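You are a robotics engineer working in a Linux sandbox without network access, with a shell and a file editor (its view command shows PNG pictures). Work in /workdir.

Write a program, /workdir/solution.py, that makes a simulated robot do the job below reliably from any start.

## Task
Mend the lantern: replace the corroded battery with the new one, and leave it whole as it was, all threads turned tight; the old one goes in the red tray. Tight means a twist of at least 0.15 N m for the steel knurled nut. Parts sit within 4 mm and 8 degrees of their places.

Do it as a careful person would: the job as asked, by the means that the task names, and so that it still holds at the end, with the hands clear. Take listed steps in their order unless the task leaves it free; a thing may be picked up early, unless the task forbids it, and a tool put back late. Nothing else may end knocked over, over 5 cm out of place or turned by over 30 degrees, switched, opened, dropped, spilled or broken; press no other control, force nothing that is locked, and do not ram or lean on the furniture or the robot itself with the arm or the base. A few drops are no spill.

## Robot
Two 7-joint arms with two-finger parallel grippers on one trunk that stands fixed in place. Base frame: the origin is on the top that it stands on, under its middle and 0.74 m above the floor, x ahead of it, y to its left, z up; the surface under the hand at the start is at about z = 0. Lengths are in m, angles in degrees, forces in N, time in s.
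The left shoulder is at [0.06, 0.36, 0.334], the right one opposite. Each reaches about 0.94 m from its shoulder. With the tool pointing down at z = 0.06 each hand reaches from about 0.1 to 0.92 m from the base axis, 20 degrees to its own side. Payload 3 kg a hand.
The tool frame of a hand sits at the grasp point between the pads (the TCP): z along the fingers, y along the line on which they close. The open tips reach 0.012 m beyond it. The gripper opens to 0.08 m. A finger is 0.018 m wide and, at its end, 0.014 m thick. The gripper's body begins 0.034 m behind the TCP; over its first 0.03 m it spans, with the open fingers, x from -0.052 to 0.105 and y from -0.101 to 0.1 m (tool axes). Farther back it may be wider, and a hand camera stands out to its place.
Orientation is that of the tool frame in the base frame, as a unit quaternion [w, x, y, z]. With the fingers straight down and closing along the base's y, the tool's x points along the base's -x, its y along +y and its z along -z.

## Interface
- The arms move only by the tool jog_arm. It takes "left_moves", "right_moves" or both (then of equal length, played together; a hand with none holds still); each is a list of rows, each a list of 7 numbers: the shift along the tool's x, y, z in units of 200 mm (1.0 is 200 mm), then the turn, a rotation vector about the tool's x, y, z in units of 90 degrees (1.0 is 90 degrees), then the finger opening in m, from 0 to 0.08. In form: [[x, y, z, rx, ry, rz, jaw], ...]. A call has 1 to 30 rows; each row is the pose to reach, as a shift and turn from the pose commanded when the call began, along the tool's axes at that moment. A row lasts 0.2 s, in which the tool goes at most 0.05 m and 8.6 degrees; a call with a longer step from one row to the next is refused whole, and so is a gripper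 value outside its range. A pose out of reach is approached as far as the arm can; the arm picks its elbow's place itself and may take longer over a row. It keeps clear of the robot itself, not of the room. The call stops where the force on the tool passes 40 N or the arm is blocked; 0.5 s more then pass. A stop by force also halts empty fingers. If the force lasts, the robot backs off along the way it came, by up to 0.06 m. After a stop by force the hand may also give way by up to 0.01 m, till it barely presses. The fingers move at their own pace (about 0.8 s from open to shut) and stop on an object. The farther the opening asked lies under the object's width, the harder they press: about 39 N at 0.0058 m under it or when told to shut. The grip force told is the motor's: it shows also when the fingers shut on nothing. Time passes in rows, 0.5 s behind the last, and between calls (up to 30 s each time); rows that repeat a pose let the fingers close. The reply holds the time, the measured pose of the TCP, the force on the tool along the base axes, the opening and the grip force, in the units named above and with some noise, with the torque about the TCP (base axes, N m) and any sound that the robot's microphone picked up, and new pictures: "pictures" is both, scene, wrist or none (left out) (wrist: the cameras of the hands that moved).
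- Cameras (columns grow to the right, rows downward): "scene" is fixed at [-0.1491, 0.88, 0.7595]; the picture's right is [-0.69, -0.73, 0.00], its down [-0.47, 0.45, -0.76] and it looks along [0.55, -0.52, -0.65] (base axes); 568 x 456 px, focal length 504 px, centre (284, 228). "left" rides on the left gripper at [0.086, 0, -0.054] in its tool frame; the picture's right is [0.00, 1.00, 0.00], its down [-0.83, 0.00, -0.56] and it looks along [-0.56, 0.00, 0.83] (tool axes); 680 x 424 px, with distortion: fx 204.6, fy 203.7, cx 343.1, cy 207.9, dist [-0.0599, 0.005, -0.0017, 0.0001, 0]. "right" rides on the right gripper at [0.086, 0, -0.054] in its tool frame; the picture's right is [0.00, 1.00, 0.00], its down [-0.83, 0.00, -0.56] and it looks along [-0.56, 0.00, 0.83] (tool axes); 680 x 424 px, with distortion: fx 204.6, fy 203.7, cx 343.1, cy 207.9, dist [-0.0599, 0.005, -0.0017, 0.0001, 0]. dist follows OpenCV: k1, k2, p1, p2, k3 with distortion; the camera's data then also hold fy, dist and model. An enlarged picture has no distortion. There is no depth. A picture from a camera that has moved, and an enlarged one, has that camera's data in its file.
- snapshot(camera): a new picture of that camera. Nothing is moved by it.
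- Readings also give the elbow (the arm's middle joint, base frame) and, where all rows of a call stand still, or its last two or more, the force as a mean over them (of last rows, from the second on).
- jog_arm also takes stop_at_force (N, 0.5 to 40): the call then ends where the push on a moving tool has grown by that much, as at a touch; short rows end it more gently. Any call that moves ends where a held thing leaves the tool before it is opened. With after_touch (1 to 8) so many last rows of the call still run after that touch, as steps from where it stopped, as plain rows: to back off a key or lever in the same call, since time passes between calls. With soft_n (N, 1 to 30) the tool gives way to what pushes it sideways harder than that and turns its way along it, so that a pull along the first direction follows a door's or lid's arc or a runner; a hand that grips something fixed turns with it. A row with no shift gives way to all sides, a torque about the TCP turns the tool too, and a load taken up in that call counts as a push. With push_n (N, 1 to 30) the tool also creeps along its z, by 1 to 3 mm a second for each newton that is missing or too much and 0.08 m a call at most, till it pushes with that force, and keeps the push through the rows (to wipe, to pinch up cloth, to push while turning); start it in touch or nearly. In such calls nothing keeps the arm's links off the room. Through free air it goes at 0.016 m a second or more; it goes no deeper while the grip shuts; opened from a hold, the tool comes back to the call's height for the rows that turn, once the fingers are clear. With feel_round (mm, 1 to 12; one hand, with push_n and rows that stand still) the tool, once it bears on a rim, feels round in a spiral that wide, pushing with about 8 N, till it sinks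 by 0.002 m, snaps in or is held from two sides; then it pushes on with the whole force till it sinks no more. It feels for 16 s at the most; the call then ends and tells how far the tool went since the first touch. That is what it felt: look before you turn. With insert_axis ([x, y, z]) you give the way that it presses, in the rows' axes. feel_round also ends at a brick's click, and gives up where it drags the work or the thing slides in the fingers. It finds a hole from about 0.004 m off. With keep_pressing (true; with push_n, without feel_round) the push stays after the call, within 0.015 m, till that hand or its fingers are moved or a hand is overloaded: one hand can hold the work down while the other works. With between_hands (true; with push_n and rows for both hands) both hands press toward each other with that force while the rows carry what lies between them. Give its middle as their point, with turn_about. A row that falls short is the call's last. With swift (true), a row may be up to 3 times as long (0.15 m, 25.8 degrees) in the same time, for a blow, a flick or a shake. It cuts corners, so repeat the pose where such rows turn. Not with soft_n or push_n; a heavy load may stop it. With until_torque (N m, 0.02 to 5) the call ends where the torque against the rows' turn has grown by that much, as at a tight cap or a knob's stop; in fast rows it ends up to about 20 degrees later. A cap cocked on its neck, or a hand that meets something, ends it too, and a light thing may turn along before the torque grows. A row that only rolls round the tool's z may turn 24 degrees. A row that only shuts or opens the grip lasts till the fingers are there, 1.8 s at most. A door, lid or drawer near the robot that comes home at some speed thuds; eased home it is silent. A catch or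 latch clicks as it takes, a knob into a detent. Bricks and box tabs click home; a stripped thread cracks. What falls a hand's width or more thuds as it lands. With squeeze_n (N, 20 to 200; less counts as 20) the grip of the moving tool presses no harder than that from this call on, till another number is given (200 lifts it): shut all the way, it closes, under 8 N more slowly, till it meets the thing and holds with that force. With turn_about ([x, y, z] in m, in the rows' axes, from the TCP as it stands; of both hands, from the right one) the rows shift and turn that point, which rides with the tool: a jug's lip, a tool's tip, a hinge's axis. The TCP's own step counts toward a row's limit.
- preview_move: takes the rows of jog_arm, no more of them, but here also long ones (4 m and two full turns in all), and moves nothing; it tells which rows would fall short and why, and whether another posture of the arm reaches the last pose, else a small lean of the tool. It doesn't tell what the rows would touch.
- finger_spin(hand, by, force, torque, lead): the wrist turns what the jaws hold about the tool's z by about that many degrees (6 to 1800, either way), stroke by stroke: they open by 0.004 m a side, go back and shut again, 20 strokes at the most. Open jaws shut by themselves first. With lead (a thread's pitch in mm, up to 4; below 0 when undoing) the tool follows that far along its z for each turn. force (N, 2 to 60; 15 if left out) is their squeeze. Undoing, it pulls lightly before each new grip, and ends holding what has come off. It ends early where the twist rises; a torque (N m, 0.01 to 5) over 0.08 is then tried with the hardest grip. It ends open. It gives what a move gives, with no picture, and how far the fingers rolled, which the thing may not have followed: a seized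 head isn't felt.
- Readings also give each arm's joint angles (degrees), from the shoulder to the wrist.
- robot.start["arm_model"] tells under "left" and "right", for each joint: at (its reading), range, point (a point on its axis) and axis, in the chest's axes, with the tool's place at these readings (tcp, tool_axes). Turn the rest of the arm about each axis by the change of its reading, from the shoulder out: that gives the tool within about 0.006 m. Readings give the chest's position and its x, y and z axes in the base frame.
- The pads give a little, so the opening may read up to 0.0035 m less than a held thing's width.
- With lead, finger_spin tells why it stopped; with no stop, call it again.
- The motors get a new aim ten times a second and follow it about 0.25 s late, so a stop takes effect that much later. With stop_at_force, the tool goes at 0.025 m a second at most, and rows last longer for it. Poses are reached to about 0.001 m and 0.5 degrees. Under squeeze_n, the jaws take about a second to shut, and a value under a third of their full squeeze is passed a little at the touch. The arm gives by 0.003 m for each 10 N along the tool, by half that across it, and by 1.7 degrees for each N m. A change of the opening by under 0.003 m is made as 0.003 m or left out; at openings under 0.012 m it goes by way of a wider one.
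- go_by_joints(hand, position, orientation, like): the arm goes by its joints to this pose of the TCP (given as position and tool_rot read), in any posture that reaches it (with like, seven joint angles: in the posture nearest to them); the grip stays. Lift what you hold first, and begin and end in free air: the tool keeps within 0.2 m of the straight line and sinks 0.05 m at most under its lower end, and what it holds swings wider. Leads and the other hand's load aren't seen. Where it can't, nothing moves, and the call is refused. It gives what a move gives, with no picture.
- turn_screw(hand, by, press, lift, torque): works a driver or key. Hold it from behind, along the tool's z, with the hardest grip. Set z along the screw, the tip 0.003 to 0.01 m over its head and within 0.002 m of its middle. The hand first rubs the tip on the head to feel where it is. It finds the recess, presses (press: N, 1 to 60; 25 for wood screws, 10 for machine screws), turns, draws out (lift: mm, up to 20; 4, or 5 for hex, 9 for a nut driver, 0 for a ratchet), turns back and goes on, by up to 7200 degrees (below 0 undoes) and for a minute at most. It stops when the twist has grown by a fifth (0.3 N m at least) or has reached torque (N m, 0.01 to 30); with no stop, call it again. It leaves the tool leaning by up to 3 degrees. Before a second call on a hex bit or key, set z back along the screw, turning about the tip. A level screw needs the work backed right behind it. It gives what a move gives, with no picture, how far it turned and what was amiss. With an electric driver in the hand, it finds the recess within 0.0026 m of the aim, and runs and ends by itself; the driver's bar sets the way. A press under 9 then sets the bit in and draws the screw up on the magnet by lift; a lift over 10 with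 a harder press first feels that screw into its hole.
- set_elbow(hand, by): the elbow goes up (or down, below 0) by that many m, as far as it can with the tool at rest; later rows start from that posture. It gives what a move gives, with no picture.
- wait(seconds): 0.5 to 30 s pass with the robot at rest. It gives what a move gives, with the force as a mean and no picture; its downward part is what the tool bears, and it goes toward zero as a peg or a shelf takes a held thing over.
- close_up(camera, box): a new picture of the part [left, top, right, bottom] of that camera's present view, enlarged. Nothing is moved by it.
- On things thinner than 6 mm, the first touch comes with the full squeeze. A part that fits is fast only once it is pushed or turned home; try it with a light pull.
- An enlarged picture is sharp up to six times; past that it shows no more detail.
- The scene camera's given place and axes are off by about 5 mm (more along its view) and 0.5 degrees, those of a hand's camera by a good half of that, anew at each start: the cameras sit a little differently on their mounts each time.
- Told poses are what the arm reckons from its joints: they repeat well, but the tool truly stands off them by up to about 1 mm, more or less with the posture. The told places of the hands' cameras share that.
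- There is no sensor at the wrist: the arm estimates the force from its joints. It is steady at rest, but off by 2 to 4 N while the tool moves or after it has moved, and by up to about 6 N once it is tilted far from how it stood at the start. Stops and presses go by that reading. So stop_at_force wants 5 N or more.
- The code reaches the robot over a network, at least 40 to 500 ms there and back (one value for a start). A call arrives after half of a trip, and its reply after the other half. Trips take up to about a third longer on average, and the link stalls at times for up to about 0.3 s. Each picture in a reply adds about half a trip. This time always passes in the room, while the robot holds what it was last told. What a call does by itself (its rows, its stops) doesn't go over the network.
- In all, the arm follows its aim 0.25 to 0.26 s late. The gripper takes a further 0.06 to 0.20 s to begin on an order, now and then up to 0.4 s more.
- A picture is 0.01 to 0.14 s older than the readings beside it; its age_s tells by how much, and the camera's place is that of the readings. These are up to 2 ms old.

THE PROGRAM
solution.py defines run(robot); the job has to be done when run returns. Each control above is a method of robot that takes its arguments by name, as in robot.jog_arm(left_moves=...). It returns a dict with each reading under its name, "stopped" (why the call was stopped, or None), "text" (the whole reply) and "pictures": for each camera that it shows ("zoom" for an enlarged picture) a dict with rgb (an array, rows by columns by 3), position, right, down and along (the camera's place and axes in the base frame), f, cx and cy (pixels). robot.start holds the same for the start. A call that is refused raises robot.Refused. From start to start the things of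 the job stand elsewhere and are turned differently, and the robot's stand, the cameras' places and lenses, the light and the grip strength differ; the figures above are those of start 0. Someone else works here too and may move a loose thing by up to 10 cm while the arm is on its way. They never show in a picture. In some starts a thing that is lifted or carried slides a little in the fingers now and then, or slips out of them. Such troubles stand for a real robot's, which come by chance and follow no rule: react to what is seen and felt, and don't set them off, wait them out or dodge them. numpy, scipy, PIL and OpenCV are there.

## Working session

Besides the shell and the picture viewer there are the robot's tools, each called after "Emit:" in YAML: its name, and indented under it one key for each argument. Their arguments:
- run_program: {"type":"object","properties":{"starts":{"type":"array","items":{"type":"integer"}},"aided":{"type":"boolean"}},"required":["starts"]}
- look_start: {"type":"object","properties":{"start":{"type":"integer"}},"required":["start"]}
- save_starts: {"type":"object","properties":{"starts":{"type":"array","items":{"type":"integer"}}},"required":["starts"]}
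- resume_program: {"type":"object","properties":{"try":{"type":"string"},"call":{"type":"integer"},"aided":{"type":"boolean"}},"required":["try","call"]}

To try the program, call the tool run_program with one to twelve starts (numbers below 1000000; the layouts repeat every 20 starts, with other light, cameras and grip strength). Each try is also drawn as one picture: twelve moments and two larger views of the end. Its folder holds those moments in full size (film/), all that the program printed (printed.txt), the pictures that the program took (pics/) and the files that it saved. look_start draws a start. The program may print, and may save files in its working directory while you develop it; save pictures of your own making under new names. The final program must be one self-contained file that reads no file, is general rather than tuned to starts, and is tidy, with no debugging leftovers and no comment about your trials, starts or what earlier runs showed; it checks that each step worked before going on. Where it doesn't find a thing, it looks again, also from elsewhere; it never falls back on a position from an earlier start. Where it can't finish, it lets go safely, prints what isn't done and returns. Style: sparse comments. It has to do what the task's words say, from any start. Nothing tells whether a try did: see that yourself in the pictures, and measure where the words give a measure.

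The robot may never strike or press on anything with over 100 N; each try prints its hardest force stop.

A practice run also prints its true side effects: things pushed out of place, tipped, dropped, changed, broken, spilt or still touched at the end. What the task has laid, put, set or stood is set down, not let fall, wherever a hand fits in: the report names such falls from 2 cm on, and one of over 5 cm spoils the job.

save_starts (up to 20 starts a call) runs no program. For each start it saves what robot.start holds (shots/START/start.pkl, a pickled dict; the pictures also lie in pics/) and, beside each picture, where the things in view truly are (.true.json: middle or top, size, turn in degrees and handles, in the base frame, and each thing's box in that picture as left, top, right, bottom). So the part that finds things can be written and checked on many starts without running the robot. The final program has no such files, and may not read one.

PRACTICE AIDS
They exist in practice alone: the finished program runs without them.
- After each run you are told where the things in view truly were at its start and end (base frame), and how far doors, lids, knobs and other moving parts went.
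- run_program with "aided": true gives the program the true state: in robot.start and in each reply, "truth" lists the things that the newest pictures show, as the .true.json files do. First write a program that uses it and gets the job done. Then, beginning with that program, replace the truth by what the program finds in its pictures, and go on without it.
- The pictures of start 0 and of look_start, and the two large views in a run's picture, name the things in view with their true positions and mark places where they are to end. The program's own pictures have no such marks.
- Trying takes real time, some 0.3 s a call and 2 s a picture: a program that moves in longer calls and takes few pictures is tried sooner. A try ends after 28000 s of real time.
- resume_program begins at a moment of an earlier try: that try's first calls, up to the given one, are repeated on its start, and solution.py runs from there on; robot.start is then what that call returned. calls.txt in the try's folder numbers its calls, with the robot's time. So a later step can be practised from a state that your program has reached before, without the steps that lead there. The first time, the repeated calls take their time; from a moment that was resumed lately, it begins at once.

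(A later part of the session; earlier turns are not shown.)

View /workdir/v/l0.png

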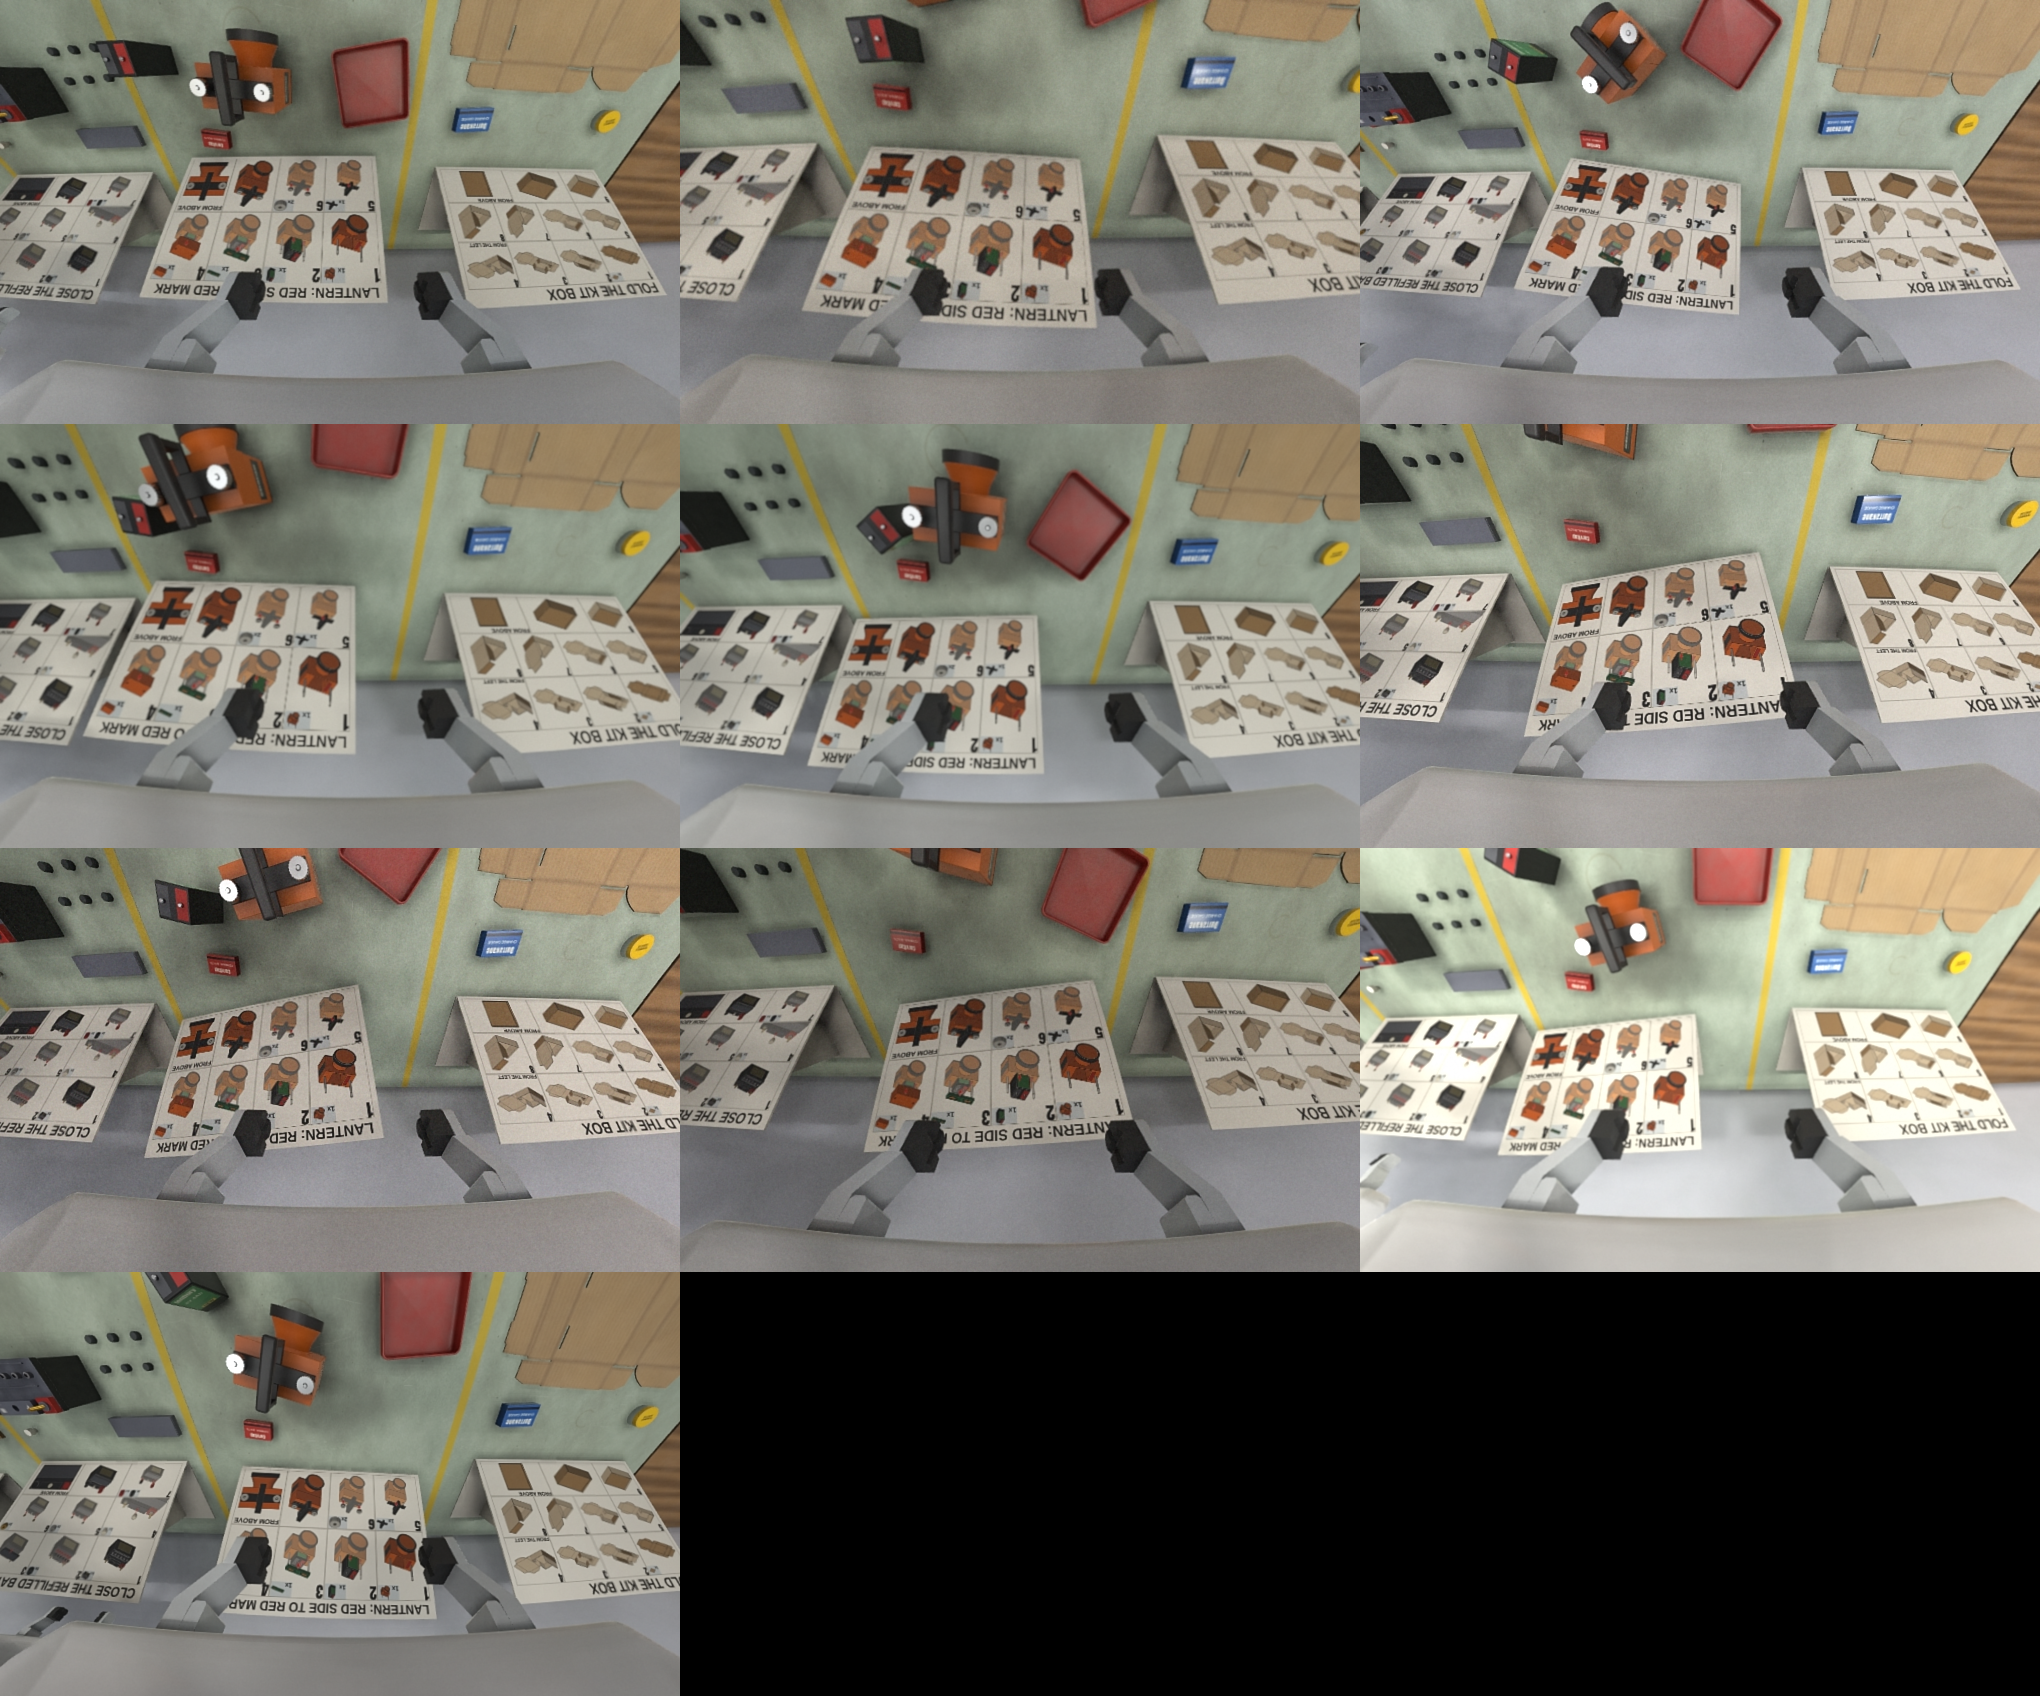

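```bash
cd /workdir; cat > tab.py <<'E'
import json,pickle
for i in range(20):
    T={}
    for c in ('scene','left','right'):
        for t in json.load(open(f'shots/{i}/pics/000_{c}.true.json'))['things']:
            T[(t['name'],tuple(t.get('centre',t.get('top',[0]))))]=t
    d=pickle.load(open(f'shots/{i}/start.pkl','rb'))
    s=f'{i:2d} '
    for want in ('lantern hood','new battery','red tray','leaflet'):
      for (n,c),t in T.items():
        if n!=want or (n=='leaflet' and not 0.2<c[1]<0.6): continue
        s+=f"{n[-7:]} {c[0]:.3f} {c[1]:.3f} {t.get('yaw'):5.0f} | "
    print(s, {n for n,c in T}-{'lantern hood','new battery','red tray','leaflet','rubber valve cap','scrap tray','refilled battery','long valve cover','orange lantern','lantern handle','steel knurled nut','red bolt carton'})
    for t in T.values():
        if 'size' not in t: print(t)
E
python3 tab.py
```

```text
 0 rn hood 0.308 0.405   -96 | battery 0.262 0.219   -92 | ed tray 0.312 0.608   -81 | leaflet 0.546 0.417   -90 |  set()
 1 rn hood 0.254 0.403   -83 | battery 0.337 0.326   -90 | ed tray 0.235 0.641   -67 | leaflet 0.607 0.409   -94 |  set()
 2 rn hood 0.265 0.403   -49 | battery 0.257 0.217  -125 | ed tray 0.225 0.575  -121 | leaflet 0.581 0.401  -100 |  set()
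 3 rn hood 0.290 0.383   -82 | battery 0.321 0.265  -101 | ed tray 0.208 0.582   -97 | leaflet 0.550 0.368   -92 |  set()
 4 rn hood 0.311 0.415   -99 | battery 0.325 0.298   -60 | ed tray 0.338 0.589  -122 | leaflet 0.613 0.321   -89 |  set()
 5 rn hood 0.261 0.354  -105 | battery 0.211 0.244   -85 | ed tray 0.202 0.636   -86 | leaflet 0.576 0.425   -81 |  set()
 6 rn hood 0.294 0.430   -78 | battery 0.308 0.284  -105 | ed tray 0.227 0.601  -122 | leaflet 0.584 0.364   -80 |  set()
 7 rn hood 0.288 0.403  -105 | battery 0.215 0.207  -133 | ed tray 0.333 0.610  -111 | leaflet 0.604 0.443   -83 |  set()
 8 rn hood 0.319 0.426   -79 | battery 0.202 0.277  -124 | ed tray 0.207 0.607   -90 | leaflet 0.608 0.339   -84 |  set()
 9 rn hood 0.287 0.371  -107 | battery 0.175 0.246   -67 | ed tray 0.207 0.583   -84 | leaflet 0.606 0.428   -93 |  set()
10 rn hood 0.282 0.397   -69 | battery 0.297 0.268   -93 | ed tray 0.275 0.571  -110 | leaflet 0.591 0.383   -83 |  set()
11 rn hood 0.309 0.372   -81 | battery 0.252 0.224  -111 | ed tray 0.324 0.636  -121 | leaflet 0.586 0.407   -96 |  {'blue gauge carton', 'flat brown box right front ear'}
{'name': 'flat brown box right front ear', 'centre': [0.288, 0.821, 0.002], 'handles': [[0.283, 0.798, 0.002]], 'moves': 'turns', 'axis': [-1.0, 0.0, 0.0], 'pivot': [0.288, 0.85, 0.002], 'now': -0.0, 'shut_open': [90.0, 0.0]}
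12 rn hood 0.321 0.417   -79 | battery 0.331 0.223   -84 | ed tray 0.295 0.578   -67 | leaflet 0.549 0.468   -91 |  set()
13 rn hood 0.309 0.422   -92 | battery 0.234 0.224   -85 | ed tray 0.151 0.612   -69 | leaflet 0.583 0.346   -90 |  set()
14 rn hood 0.295 0.409   -89 | battery 0.196 0.293   -72 | ed tray 0.187 0.575   -71 | leaflet 0.601 0.381   -96 |  set()
15 rn hood 0.251 0.396   -63 | battery 0.210 0.269   -88 | leaflet 0.593 0.418   -88 |  {'flat brown box left front ear', 'flat brown box wall top', 'flat brown box inner wall'}
{'name': 'flat brown box left front ear', 'centre': [0.078, 0.821, 0.002], 'handles': [[0.088, 0.798, 0.002]], 'moves': 'turns', 'axis': [-1.0, 0.0, 0.0], 'pivot': [0.077, 0.85, 0.002], 'now': -0.0, 'shut_open': [90.0, 0.0]}
{'name': 'flat brown box inner wall', 'centre': [0.183, 0.77, 0.002], 'handles': [[0.183, 0.755, 0.002]], 'moves': 'turns', 'axis': [-1.0, 0.0, 0.0], 'pivot': [0.183, 0.793, 0.002], 'now': 0.0, 'shut_open': [90.0, 0.0]}
{'name': 'flat brown box wall top', 'centre': [0.183, 0.796, 0.002], 'moves': 'turns', 'axis': [-1.0, 0.0, 0.0], 'pivot': [0.183, 0.8, 0.002], 'now': -0.0, 'shut_open': [90.0, 0.0]}
16 rn hood 0.297 0.359  -109 | battery 0.265 0.213   -88 | ed tray 0.303 0.580   -56 | leaflet 0.607 0.396   -86 |  set()
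17 rn hood 0.264 0.411   -98 | battery 0.216 0.307   -78 | ed tray 0.247 0.627   -61 | leaflet 0.567 0.328   -96 |  set()
18 rn hood 0.268 0.362   -71 | battery 0.276 0.231  -122 | ed tray 0.302 0.508   -89 | leaflet 0.604 0.448   -92 |  set()
19 rn hood 0.258 0.381   -84 | battery 0.209 0.224  -120 | ed tray 0.272 0.555   -92 | leaflet 0.570 0.365   -85 |  set()
```

```bash
cd /workdir; mkdir -p src; cat > src/base0.py <<'E'
import numpy as np, cv2, pickle, time
from scipy.spatial.transform import Rotation as Rot

def quat_R(q):
    return Rot.from_quat([q[1], q[2], q[3], q[0]]).as_matrix()
def R_quat(R):
    q = Rot.from_matrix(R).as_quat(); return [q[3], q[0], q[1], q[2]]
def Rz(d): return Rot.from_euler('z', d, degrees=True).as_matrix()
def Ry(d): return Rot.from_euler('y', d, degrees=True).as_matrix()
def Rx(d): return Rot.from_euler('x', d, degrees=True).as_matrix()
DOWN = np.diag([-1., 1., -1.])
def down(yaw=0., pitch=0.):
    return Rz(yaw) @ Ry(pitch) @ DOWN

class Arm:
    def __init__(s, robot, hand):
        s.r, s.h = robot, hand
        s.take(robot.start); s.jaw = 0.08
    def take(s, rep):
        s.rep = rep
        s.p = np.array(rep[s.h + '_position'], float); s.R = quat_R(rep[s.h + '_tool_rot'])
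        s.f = np.array(rep[s.h + '_ft_force']); s.t = np.array(rep[s.h + '_ft_torque']); s.w = rep[s.h + '_width']
        return rep
    def rows(s, poses, jaw):
        out = []
        for p, R in poses:
            d = s.R.T @ (p - s.p) / 0.2
            r = Rot.from_matrix(s.R.T @ R).as_rotvec(degrees=True) / 90
            out.append([*map(float, d), *map(float, r), float(jaw)])
        return out
    def go(s, p=None, R=None, jaw=None, step=0.04, astep=8, hold=0, **kw):
        p = s.p if p is None else np.array(p, float); R = s.R if R is None else R
        if jaw is not None: s.jaw = jaw
        while True:
            rv = Rot.from_matrix(s.R.T @ R).as_rotvec()
            n = max(1, int(np.ceil(max(np.linalg.norm(p - s.p) / step, np.degrees(np.linalg.norm(rv)) / astep))))
            poses = [(s.p + (p - s.p) * k / n, s.R @ Rot.from_rotvec(rv * k / n).as_matrix()) for k in range(1, n + 1)]
            poses += [poses[-1]] * hold
            rep = s.take(s.r.jog_arm(**{s.h + '_moves': s.rows(poses[:30], s.jaw)}, **kw))
            if len(poses) <= 30 or rep['stopped']: return rep
    def show(s, tag=''):
        print(tag, 't=%.1f' % s.rep['time'], 'p', s.p.round(4), 'yaw %.1f' % np.degrees(np.arctan2(-s.R[0,1], s.R[1,1])), 'f', s.f, 'tq', s.t, 'w', s.w, 'g', s.rep[s.h+'_grip_force'], 'J', s.rep[s.h+'_joint angles'], 'STOP', s.rep['stopped'])
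E
cat src/base0.py - > solution.py <<'E'

def run(robot):
    import os
    print(os.getcwd(), os.listdir('.'))
    L = Arm(robot, 'left')
    r = robot.close_up(camera='scene', box=[88, 90, 316, 316]); print(r['text']); print({k:(v if k!='rgb' else v.shape) for k,v in r['pictures']['zoom'].items()})
    rep = L.go([0.33, 0.417, 0.22], down(0, -25), pictures='wrist'); L.show(); print(rep['text'])
    for box in ([200,60,490,300],[200,60,345,180],[345,60,490,180],[200,160,345,280],[345,160,490,280]):
        r = robot.close_up(camera='left', box=box)
    print(r['text']); print({k:(v if k!='rgb' else v.shape) for k,v in r['pictures']['zoom'].items()})
    rep = L.go([0.33, 0.405, 0.22], down(-6), pictures='wrist'); L.show(); print(rep['text'])
    r = robot.close_up(camera='left', box=[243,20,443,220])
    rep = L.go([0.39, 0.405, 0.22], down(-6), pictures='wrist'); L.show()
    r = robot.close_up(camera='left', box=[243,0,443,200])
    rep = L.go([0.308, 0.405, 0.21], down(-90), pictures='wrist'); L.show()
    r = robot.close_up(camera='left', box=[243,50,443,250])
    rep = L.go([0.308, 0.46, 0.21], down(-90), pictures='wrist'); L.show()
    r = robot.close_up(camera='left', box=[243,80,443,280])
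    rep = L.go([0.30, 0.22, 0.21], down(0)); L.show()
    rep = L.go([0.28, 0.22, 0.14], down(0), pictures='both'); L.show()
    r = robot.close_up(camera='left', box=[243,50,443,250])
    rep = L.go([0.30, 0.22, 0.25], down(0)); L.show()
    print(rep['truth'])
E
```

```text
(no output)
```

Emit:
run_program:
  starts: [0]
  aided: true

```text
start 0: the program ran to its end; ended at 24 s after 19 calls; force stops 0; side effects: none; picture: runs/002_start0/film.png
truly, at the start (base frame, m): orange lantern middle [0.285, 0.407, 0.074], turned -96.0 degrees; new battery middle [0.262, 0.219, 0.053], turned -92.0 degrees; lantern hood middle [0.308, 0.405, 0.101], turned -96.0 degrees; lantern handle middle [0.308, 0.405, 0.147], turned -96.0 degrees; steel knurled nut middle [0.313, 0.447, 0.138], turned -96.0 degrees; steel knurled nut middle [0.304, 0.362, 0.138], turned -96.0 degrees; scrap tray top [0.312, 0.608, 0.004], turned -81.0 degrees; leaflet middle [0.582, -0.12, 0.133], turned -90.0 degrees; long valve cover middle [0.398, 0.03, 0.007], turned -90.0 degrees; leaflet middle [0.546, 0.417, 0.133], turned -90.0 degrees; red tray middle [0.312, 0.608, 0.015], turned -81.0 degrees; refilled battery middle [0.298, -0.12, 0.058], turned -90.0 degrees; rubber valve cap middle [0.283, 0.002, 0.006], turned -90.0 degrees; rubber valve cap middle [0.283, 0.048, 0.006], turned -90.0 degrees; rubber valve cap middle [0.283, 0.094, 0.006], turned -90.0 degrees
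truly, at the end (base frame, m): orange lantern middle [0.285, 0.407, 0.074], turned -96.0 degrees; new battery middle [0.262, 0.219, 0.053], turned -92.0 degrees; lantern hood middle [0.308, 0.405, 0.101], turned -96.0 degrees; lantern handle middle [0.308, 0.405, 0.147], turned -96.0 degrees; steel knurled nut middle [0.313, 0.447, 0.138], turned -96.0 degrees; steel knurled nut middle [0.304, 0.362, 0.138], turned -96.0 degrees; scrap tray top [0.312, 0.608, 0.004], turned -81.0 degrees; red bolt carton middle [0.408, 0.284, 0.01], turned -98.0 degrees; leaflet middle [0.546, 0.417, 0.133], turned -90.0 degrees; leaflet middle [0.582, -0.12, 0.133], turned -90.0 degrees; red tray middle [0.312, 0.608, 0.015], turned -81.0 degrees; long valve cover middle [0.398, 0.03, 0.007], turned -90.0 degrees; refilled battery middle [0.298, -0.12, 0.058], turned -90.0 degrees; rubber valve cap middle [0.283, 0.002, 0.006], turned -90.0 degrees; flat brown box inner wall middle [0.183, 0.77, 0.002], turned to 0.0 degrees (shut 90.0, open 0.0)
truly, parts that move: flat brown box inner wall turns from 90 (shut) to 0 (open) degrees: 0 at the start, 0 to 0 on the way, 0 at the end; flat brown box wall top turns from 90 (shut) to 0 (open) degrees: -0 at the start, -0 to -0 on the way, -0 at the end
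=21.5 p [0.306  0.4051 0.2105] yaw -69.0 f [ 0.6  0.  -0.1] tq [-0.14  0.2   0.03] w 0.08 g 0.1 J [39.7, -79.5, -62.3, 173.8, -61.8, 82.5, -34.8] STOP None
 t=23.5 p [0.306  0.4001 0.2113] yaw -67.0 f [ 0.9  0.2 -0.4] tq [-0.11  0.18 -0.06] w 0.08 g 0.1 J [41.3, -80.7, -62.5, 173.7, -62.1, 83.8, -31.2] STOP None
[{'name': 'orange lantern', 'centre': [0.285, 0.407, 0.074], 'size': [0.104, 0.104, 0.147], 'yaw': -96.0, 'tilt': 0, 'foot_top_z': [0.0, 0.147]}, {'name': 'new battery', 'centre': [0.262, 0.219, 0.053], 'size': [0.047, 0.047, 0.106], 'yaw': -92.0, 'tilt': 0, 'foot_top_z': [0.0, 0.106]}, {'name': 'lantern hood', 'centre': [0.308, 0.405, 0.101], 'size': [0.106, 0.058, 0.047], 'yaw': -96.0, 'tilt': 0, 'foot_top_z': [0.078, 0.125]}, {'name': 'lantern handle', 'centre': [0.308, 0.405, 0.147], 'size': [0.104, 0.084, 0.044], 'yaw': -96.0, 'tilt': 0, 'foot_top_z': [0.125, 0.169]}, {'name': 'steel knurled nut', 'centre': [0.313, 0.447, 0.138], 'size': [0.022, 0.022, 0.014], 'yaw': -96.0, 'tilt': 0, 'foot_top_z': [0.131, 0.145]}, {'name': 'steel knurled nut', 'centre': [0.304, 0.362, 0.138], 'size': [0.022, 0.022, 0.014], 'yaw': -96.0, 'tilt': 0, 'foot_top_z': [0.131, 0.145]}, {'name': 'scrap tray', 'top': [0.312, 0.608, 0.004], 'size': [0.124, 0.124], 'yaw': -81.0}, {'name': 'red bolt carton', 'centre': [0.408, 0.284, 0.01], 'size': [0.055, 0.036, 0.019], 'yaw': -98.0, 'tilt': 0, 'foot_top_z': [0.0, 0.019]}, {'name': 'leaflet', 'centre': [0.546, 0.417, 0.133], 'size': [0.42, 0.193, 0.265], 'yaw': -90.0, 'tilt': 0, 'foot_top_z': [0.0, 0.265]}, {'name': 'leaflet', 'centre': [0.582, -0.12, 0.133], 'size': [0.42, 0.193, 0.265], 'yaw': -90.0, 'tilt': 0, 'foot_top_z': [0.0, 0.265]}, {'name': 'red tray', 'centre': [0.312, 0.608, 0.015], 'size': [0.13, 0.13, 0.03], 'yaw': -81.0,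 'tilt': 0, 'foot_top_z': [0.0, 0.03]}, {'name': 'long valve cover', 'centre': [0.398, 0.03, 0.007], 'size': [0.147, 0.044, 0.015], 'yaw': -90.0, 'tilt': 0, 'foot_top_z': [0.0, 0.015]}, {'name': 'refilled battery', 'centre': [0.298, -0.12, 0.058], 'size': [0.15, 0.087, 0.115], 'yaw': -90.0, 'tilt': 0, 'foot_top_z': [0.0, 0.115]}, {'name': 'rubber valve cap', 'centre': [0.283, 0.002, 0.006], 'size': [0.014, 0.014, 0.011], 'yaw': -90.0, 'tilt': 0, 'foot_top_z': [0.0, 0.011]}, {'name': 'flat brown box inner wall', 'centre': [0.183, 0.77, 0.002], 'handles': [[0.183, 0.755, 0.002]], 'moves': 'turns', 'axis': [-1.0, 0.0, 0.0], 'pivot': [0.183, 0.793, 0.002], 'now': 0.0, 'shut_open': [90.0, 0.0]}]
```

```bash
cd /workdir; ls -R runs/002_start0; cut -c1-900 runs/002_start0/printed.txt; cat runs/002_start0/calls.txt | cut -c1-300
```

```text
runs/002_start0:
calls.txt
film
film.png
pics
printed.txt
solution.py

runs/002_start0/film:
00_0s.png
01_0s.png
02_5s.png
03_5s.png
04_11s.png
05_11s.png
06_16s.png
07_16s.png
08_22s.png
09_22s.png
10_24s.png
11_24s.png

runs/002_start0/pics:
000_left.json
000_left.png
000_right.json
000_right.png
000_scene.json
000_scene.png
001_zoom.json
001_zoom.png
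002_left.json
002_left.png
003_zoom.json
003_zoom.png
004_zoom.json
004_zoom.png
005_zoom.json
005_zoom.png
007_zoom.json
007_zoom.png
008_zoom.json
008_zoom.png
009_left.json
009_left.png
010_zoom.json
010_zoom.png
011_left.json
011_left.png
012_zoom.json
012_zoom.png
014_left.json
014_left.png
016_zoom.json
016_zoom.png
017_left.json
017_left.png
018_zoom.json
018_zoom.png
020_left.json
020_left.png
020_scene.json
020_scene.png
021_zoom.json
021_zoom.png
/workdir/runs/002_start0 ['.link', 'solution.py', 'printed.txt', 'pics']
2.02 times; it has an f, cx and cy of its own
{'position': array([-0.1491,  0.88  ,  0.7595]), 'right': array([-0.6879, -0.7258,  0.    ]), 'down': array([-0.475 ,  0.4502, -0.756 ]), 'along': array([ 0.5487, -0.5201, -0.6545]), 'f': 1015.9, 'cx': 449.5, 'cy': 278.4, 'age_s': 0.103, 'rgb': (456, 568, 3)}
 t=3.9 p [0.3424 0.4466 0.2567] yaw -0.0 f [ 0.1 -0.1 -1.7] tq [ 0.05 -0.18  0.  ] w 0.08 g 0.1 J [-78.3, -98.3, 60.8, 173.8, 80.5, 95.1, -70.0] STOP None
time: 3.9
left_position: [0.3424, 0.4466, 0.2567]
left_tool_rot: [0.17, 0.0, 0.985, -0.001]
left_ft_force: [0.1, -0.1, -1.7]
left_ft_torque: [0.05, -0.18, 0.0]
left_width: 0.08
left_grip_force: 0.1
left_joint angles: [-78.3, -98.3, 60.8, 173.8, 80.5, 95.1, -70.0]
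left_elbow: [0.066, 0.0341, 0.3281]
left hand out of reach, approached as far as the arm can: row 5 (row 5: joint 2, 4 at its end (1 is at the shoulder); short by 0.011 m and 1.0 degrees)
right_position: [0.5668, 0.0072, 0.3326]
right_tool_rot: [0.0, 0.0, 1.0, 0.0]
right_ft_force: [0.6, 0.2, 0.5]
right_ft_torque: [0.03, 0.15, -0.14]
right_width: 0.08
right_grip_force: 0.0
right_joint angles: [31.6, 13.5, 4.8, 100.8, -1.3, 65.8, 36.7]
right_elbow: [0.1871, -0.2741, 0.6219]
left joints allow a turn about the tool's z of: [140.0, -180.0]
chest position: [0.0002, 0.0, 0.3341]
chest axes: [[1.0, 0.0, 0.0], [0.0, 1.0, 0.0], [0.0, 0.0, 1.0]]
3.38 times; it has an f, cx and cy of its own
{'position': array([0.2433, 0.4476, 0.2788]), 'right': array([ 0.0011,  1.    , -0.0047]), 'down': array([0.591 , 0.0032, 0.8066]), 'along': array([ 0.8066, -0.0037, -0.591 ]), 'f': 691.5, 'cx': 77.8, 'cy': 167.5, 'age_s': 0.117, 'rgb': (423, 680, 3)}
 t=8.3 p [0.329  0.4048 0.2204] yaw -5.8 f [ 0.9  0.2 -0.7] tq [-0.07  0.08 -0.01] w 0.08 g 0.0 J [-69.4, -86.2, 66.3, 168.5, 66.1, 90.9, -64.7] STOP None
time: 8.3
left_position: [0.329, 0.4048, 0.2204]
left_tool_rot: [0.0, 0.051, 0.999, 0.0]
left_ft_force: [0.9, 0.2, -0.7]
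left_ft_torque: [-0.07, 0.08, -0.01]
left_width: 0.08
left_grip_force: 0.0
left_joint angles: [-69.4, -86.2, 66.3, 168.5, 66.1, 90.9, -64.7]
left_elbow: [0.0198, 0.0402, 0.388]
right_position: [0.5665, 0.0072, 0.3326]
right_tool_rot: [0.0, 0.0, 1.0, 0.0]
right_ft_force: [0.3, 0.6, 0.5]
right_ft_torque: [-0.01, 0.11, -0.13]
right_width: 0.08
right_grip_force: 0.1
right_joint angles: [31.6, 13.5, 4.8, 100.8, -1.3, 65.8, 36.8]
right_elbow: [0.1871, -0.2741, 0.6219]
left joints allow a turn about the tool's z of: [170.0, -180.0]
chest position: [0.0001, 0.0, 0.3341]
chest axes: [[1.0, 0.0, 0.0], [0.0, 1.0, 0.0], [0.0, 0.0, 1.0]]
 t=10.3 p [0.3913 0.4049 0.2199] yaw -6.3 f [-1.6 -0.2 -1.1] tq [ 0.01 -0.17  0.02] w 0.08 g 0.0 J [-77.6, -77.0, 70.9, 158.5, 67.5, 84.8, -63.5] STOP None
 t=16.3 p [0.3074 0.4041 0.2095] yaw -90.3 f [ 0.4  0.3 -0.9] tq [0.   0.13 0.04] w 0.08 g 0.0 J [39.2, -78.1, -62.2, 173.8, -61.1, 80.9, -56.6] STOP None
 t=18.2 p [0.3074 0.461  0.2099] yaw -89.6 f [ 0.1 -0.6 -1.1] tq [ 0.14  0.07 -0.05] w 0.08 g 0.0 J [33.0, -79.3, -65.6, 170.6, -64.1, 83.4, -65.3] STOP None
 t=20.5 p [0.306  0.4048 0.2105] yaw -69.0 f [1.1 0.  0.2] tq [-0.17  0.19  0.08] w 0.08 g 0.0 J [39.8, -79.5, -62.3, 173.8, -61.8, 82.6, -34.7] STOP None
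 t=21.5 p [0.306  0.4051 0.2105] yaw -69.0 f [ 0.6  0.  -0.1] tq [-0.14  0.2   0.03] w 0.08 g 0.1 J [39.7, -79.5, -62.3, 173.8, -61.8, 82.5, -34.8] STOP None
 t=23.5 p [0.306  0.4001 0.2113] yaw -67.0 f [ 0.9  0.2 -0.4] tq [-0.11  0.18 -0.06] w 0.08 g 0.1 J [41.3, -80.7, -62.5, 173.7, -62.1, 83.8, -31.2] STOP None
[{'name': 'orange lantern', 'centre': [0.285, 0.407, 0.074], 'size': [0.104, 0.104, 0.147], 'yaw': -96.0, 'tilt': 0, 'foot_top_z': [0.0, 0.147]}, {'name': 'new battery', 'centre': [0.262, 0.219, 0.053], 'size': [0.047, 0.047, 0.106], 'yaw': -92.0, 'tilt': 0, 'foot_top_z': [0.0, 0.106]}, {'name': 'lantern hood', 'centre': [0.308, 0.405, 0.101], 'size': [0.106, 0.058, 0.047], 'yaw': -96.0, 'tilt': 0, 'foot_top_z': [0.078, 0.125]}, {'name': 'lantern handle', 'centre': [0.308, 0.405, 0.147], 'size': [0.104, 0.084, 0.044], 'yaw': -96.0, 'tilt': 0, 'foot_top_z': [0.125, 0.169]}, {'name': 'steel knurled nut', 'centre': [0.313, 0.447, 0.138], 'size': [0.022, 0.022, 0.014], 'yaw': -96.0, 'tilt': 0, 'foot_top_z': [0.131, 0.145]}, {'name': 'steel knurled nut', 'centre': [0.304, 0.362, 0.138], 'size': [0.022, 0.022, 0.014], 'yaw': -96.0, 'tilt': 0, 'foot_top_z': [0.131, 0.145]}, {'name': 'scrap tray
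1 0.2 s close_up
2 3.9 s jog_arm
3 4.4 s close_up
4 4.9 s close_up
5 5.5 s close_up
6 6.0 s close_up
7 6.5 s close_up
8 8.3 s jog_arm
9 8.9 s close_up
10 10.3 s jog_arm
11 10.8 s close_up
12 16.3 s jog_arm
13 16.8 s close_up
14 18.2 s jog_arm
15 18.8 s close_up
16 20.5 s jog_arm
17 21.5 s jog_arm
18 22.2 s close_up
19 23.5 s jog_arm
```

```bash
cd /workdir; cat > mont.py <<'E'
import sys
from PIL import Image, ImageDraw
def mont(files,out,cols=3,scale=1.0):
    ims=[Image.open(f).convert('RGB') for f in files]
    w=int(max(i.size[0] for i in ims)*scale);h=int(max(i.size[1] for i in ims)*scale)
    rows=(len(ims)+cols-1)//cols
    M=Image.new('RGB',(w*cols,h*rows))
    for k,(im,f) in enumerate(zip(ims,files)):
        im=im.resize((int(im.size[0]*scale),int(im.size[1]*scale)),Image.LANCZOS)
        ImageDraw.Draw(im).text((3,3),'/'.join(f.split('/')[-3:]).replace('pics/',''),fill=(255,255,0))
        M.paste(im,((k%cols)*w,(k//cols)*h))
    M.save(out)
if __name__=='__main__':
    mont(sys.argv[4:],sys.argv[1],int(sys.argv[2]),float(sys.argv[3]))
E
cd runs/002_start0/pics; python3 /workdir/mont.py /workdir/v/a.png 2 1.2 003_zoom.png 004_zoom.png 005_zoom.png 007_zoom.png 008_zoom.png 002_left.png; python3 /workdir/mont.py /workdir/v/b.png 2 1.2 009_left.png 010_zoom.png 011_left.png 012_zoom.png 014_left.png 016_zoom.png 017_left.png 018_zoom.png
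```

```text
(no output)
```

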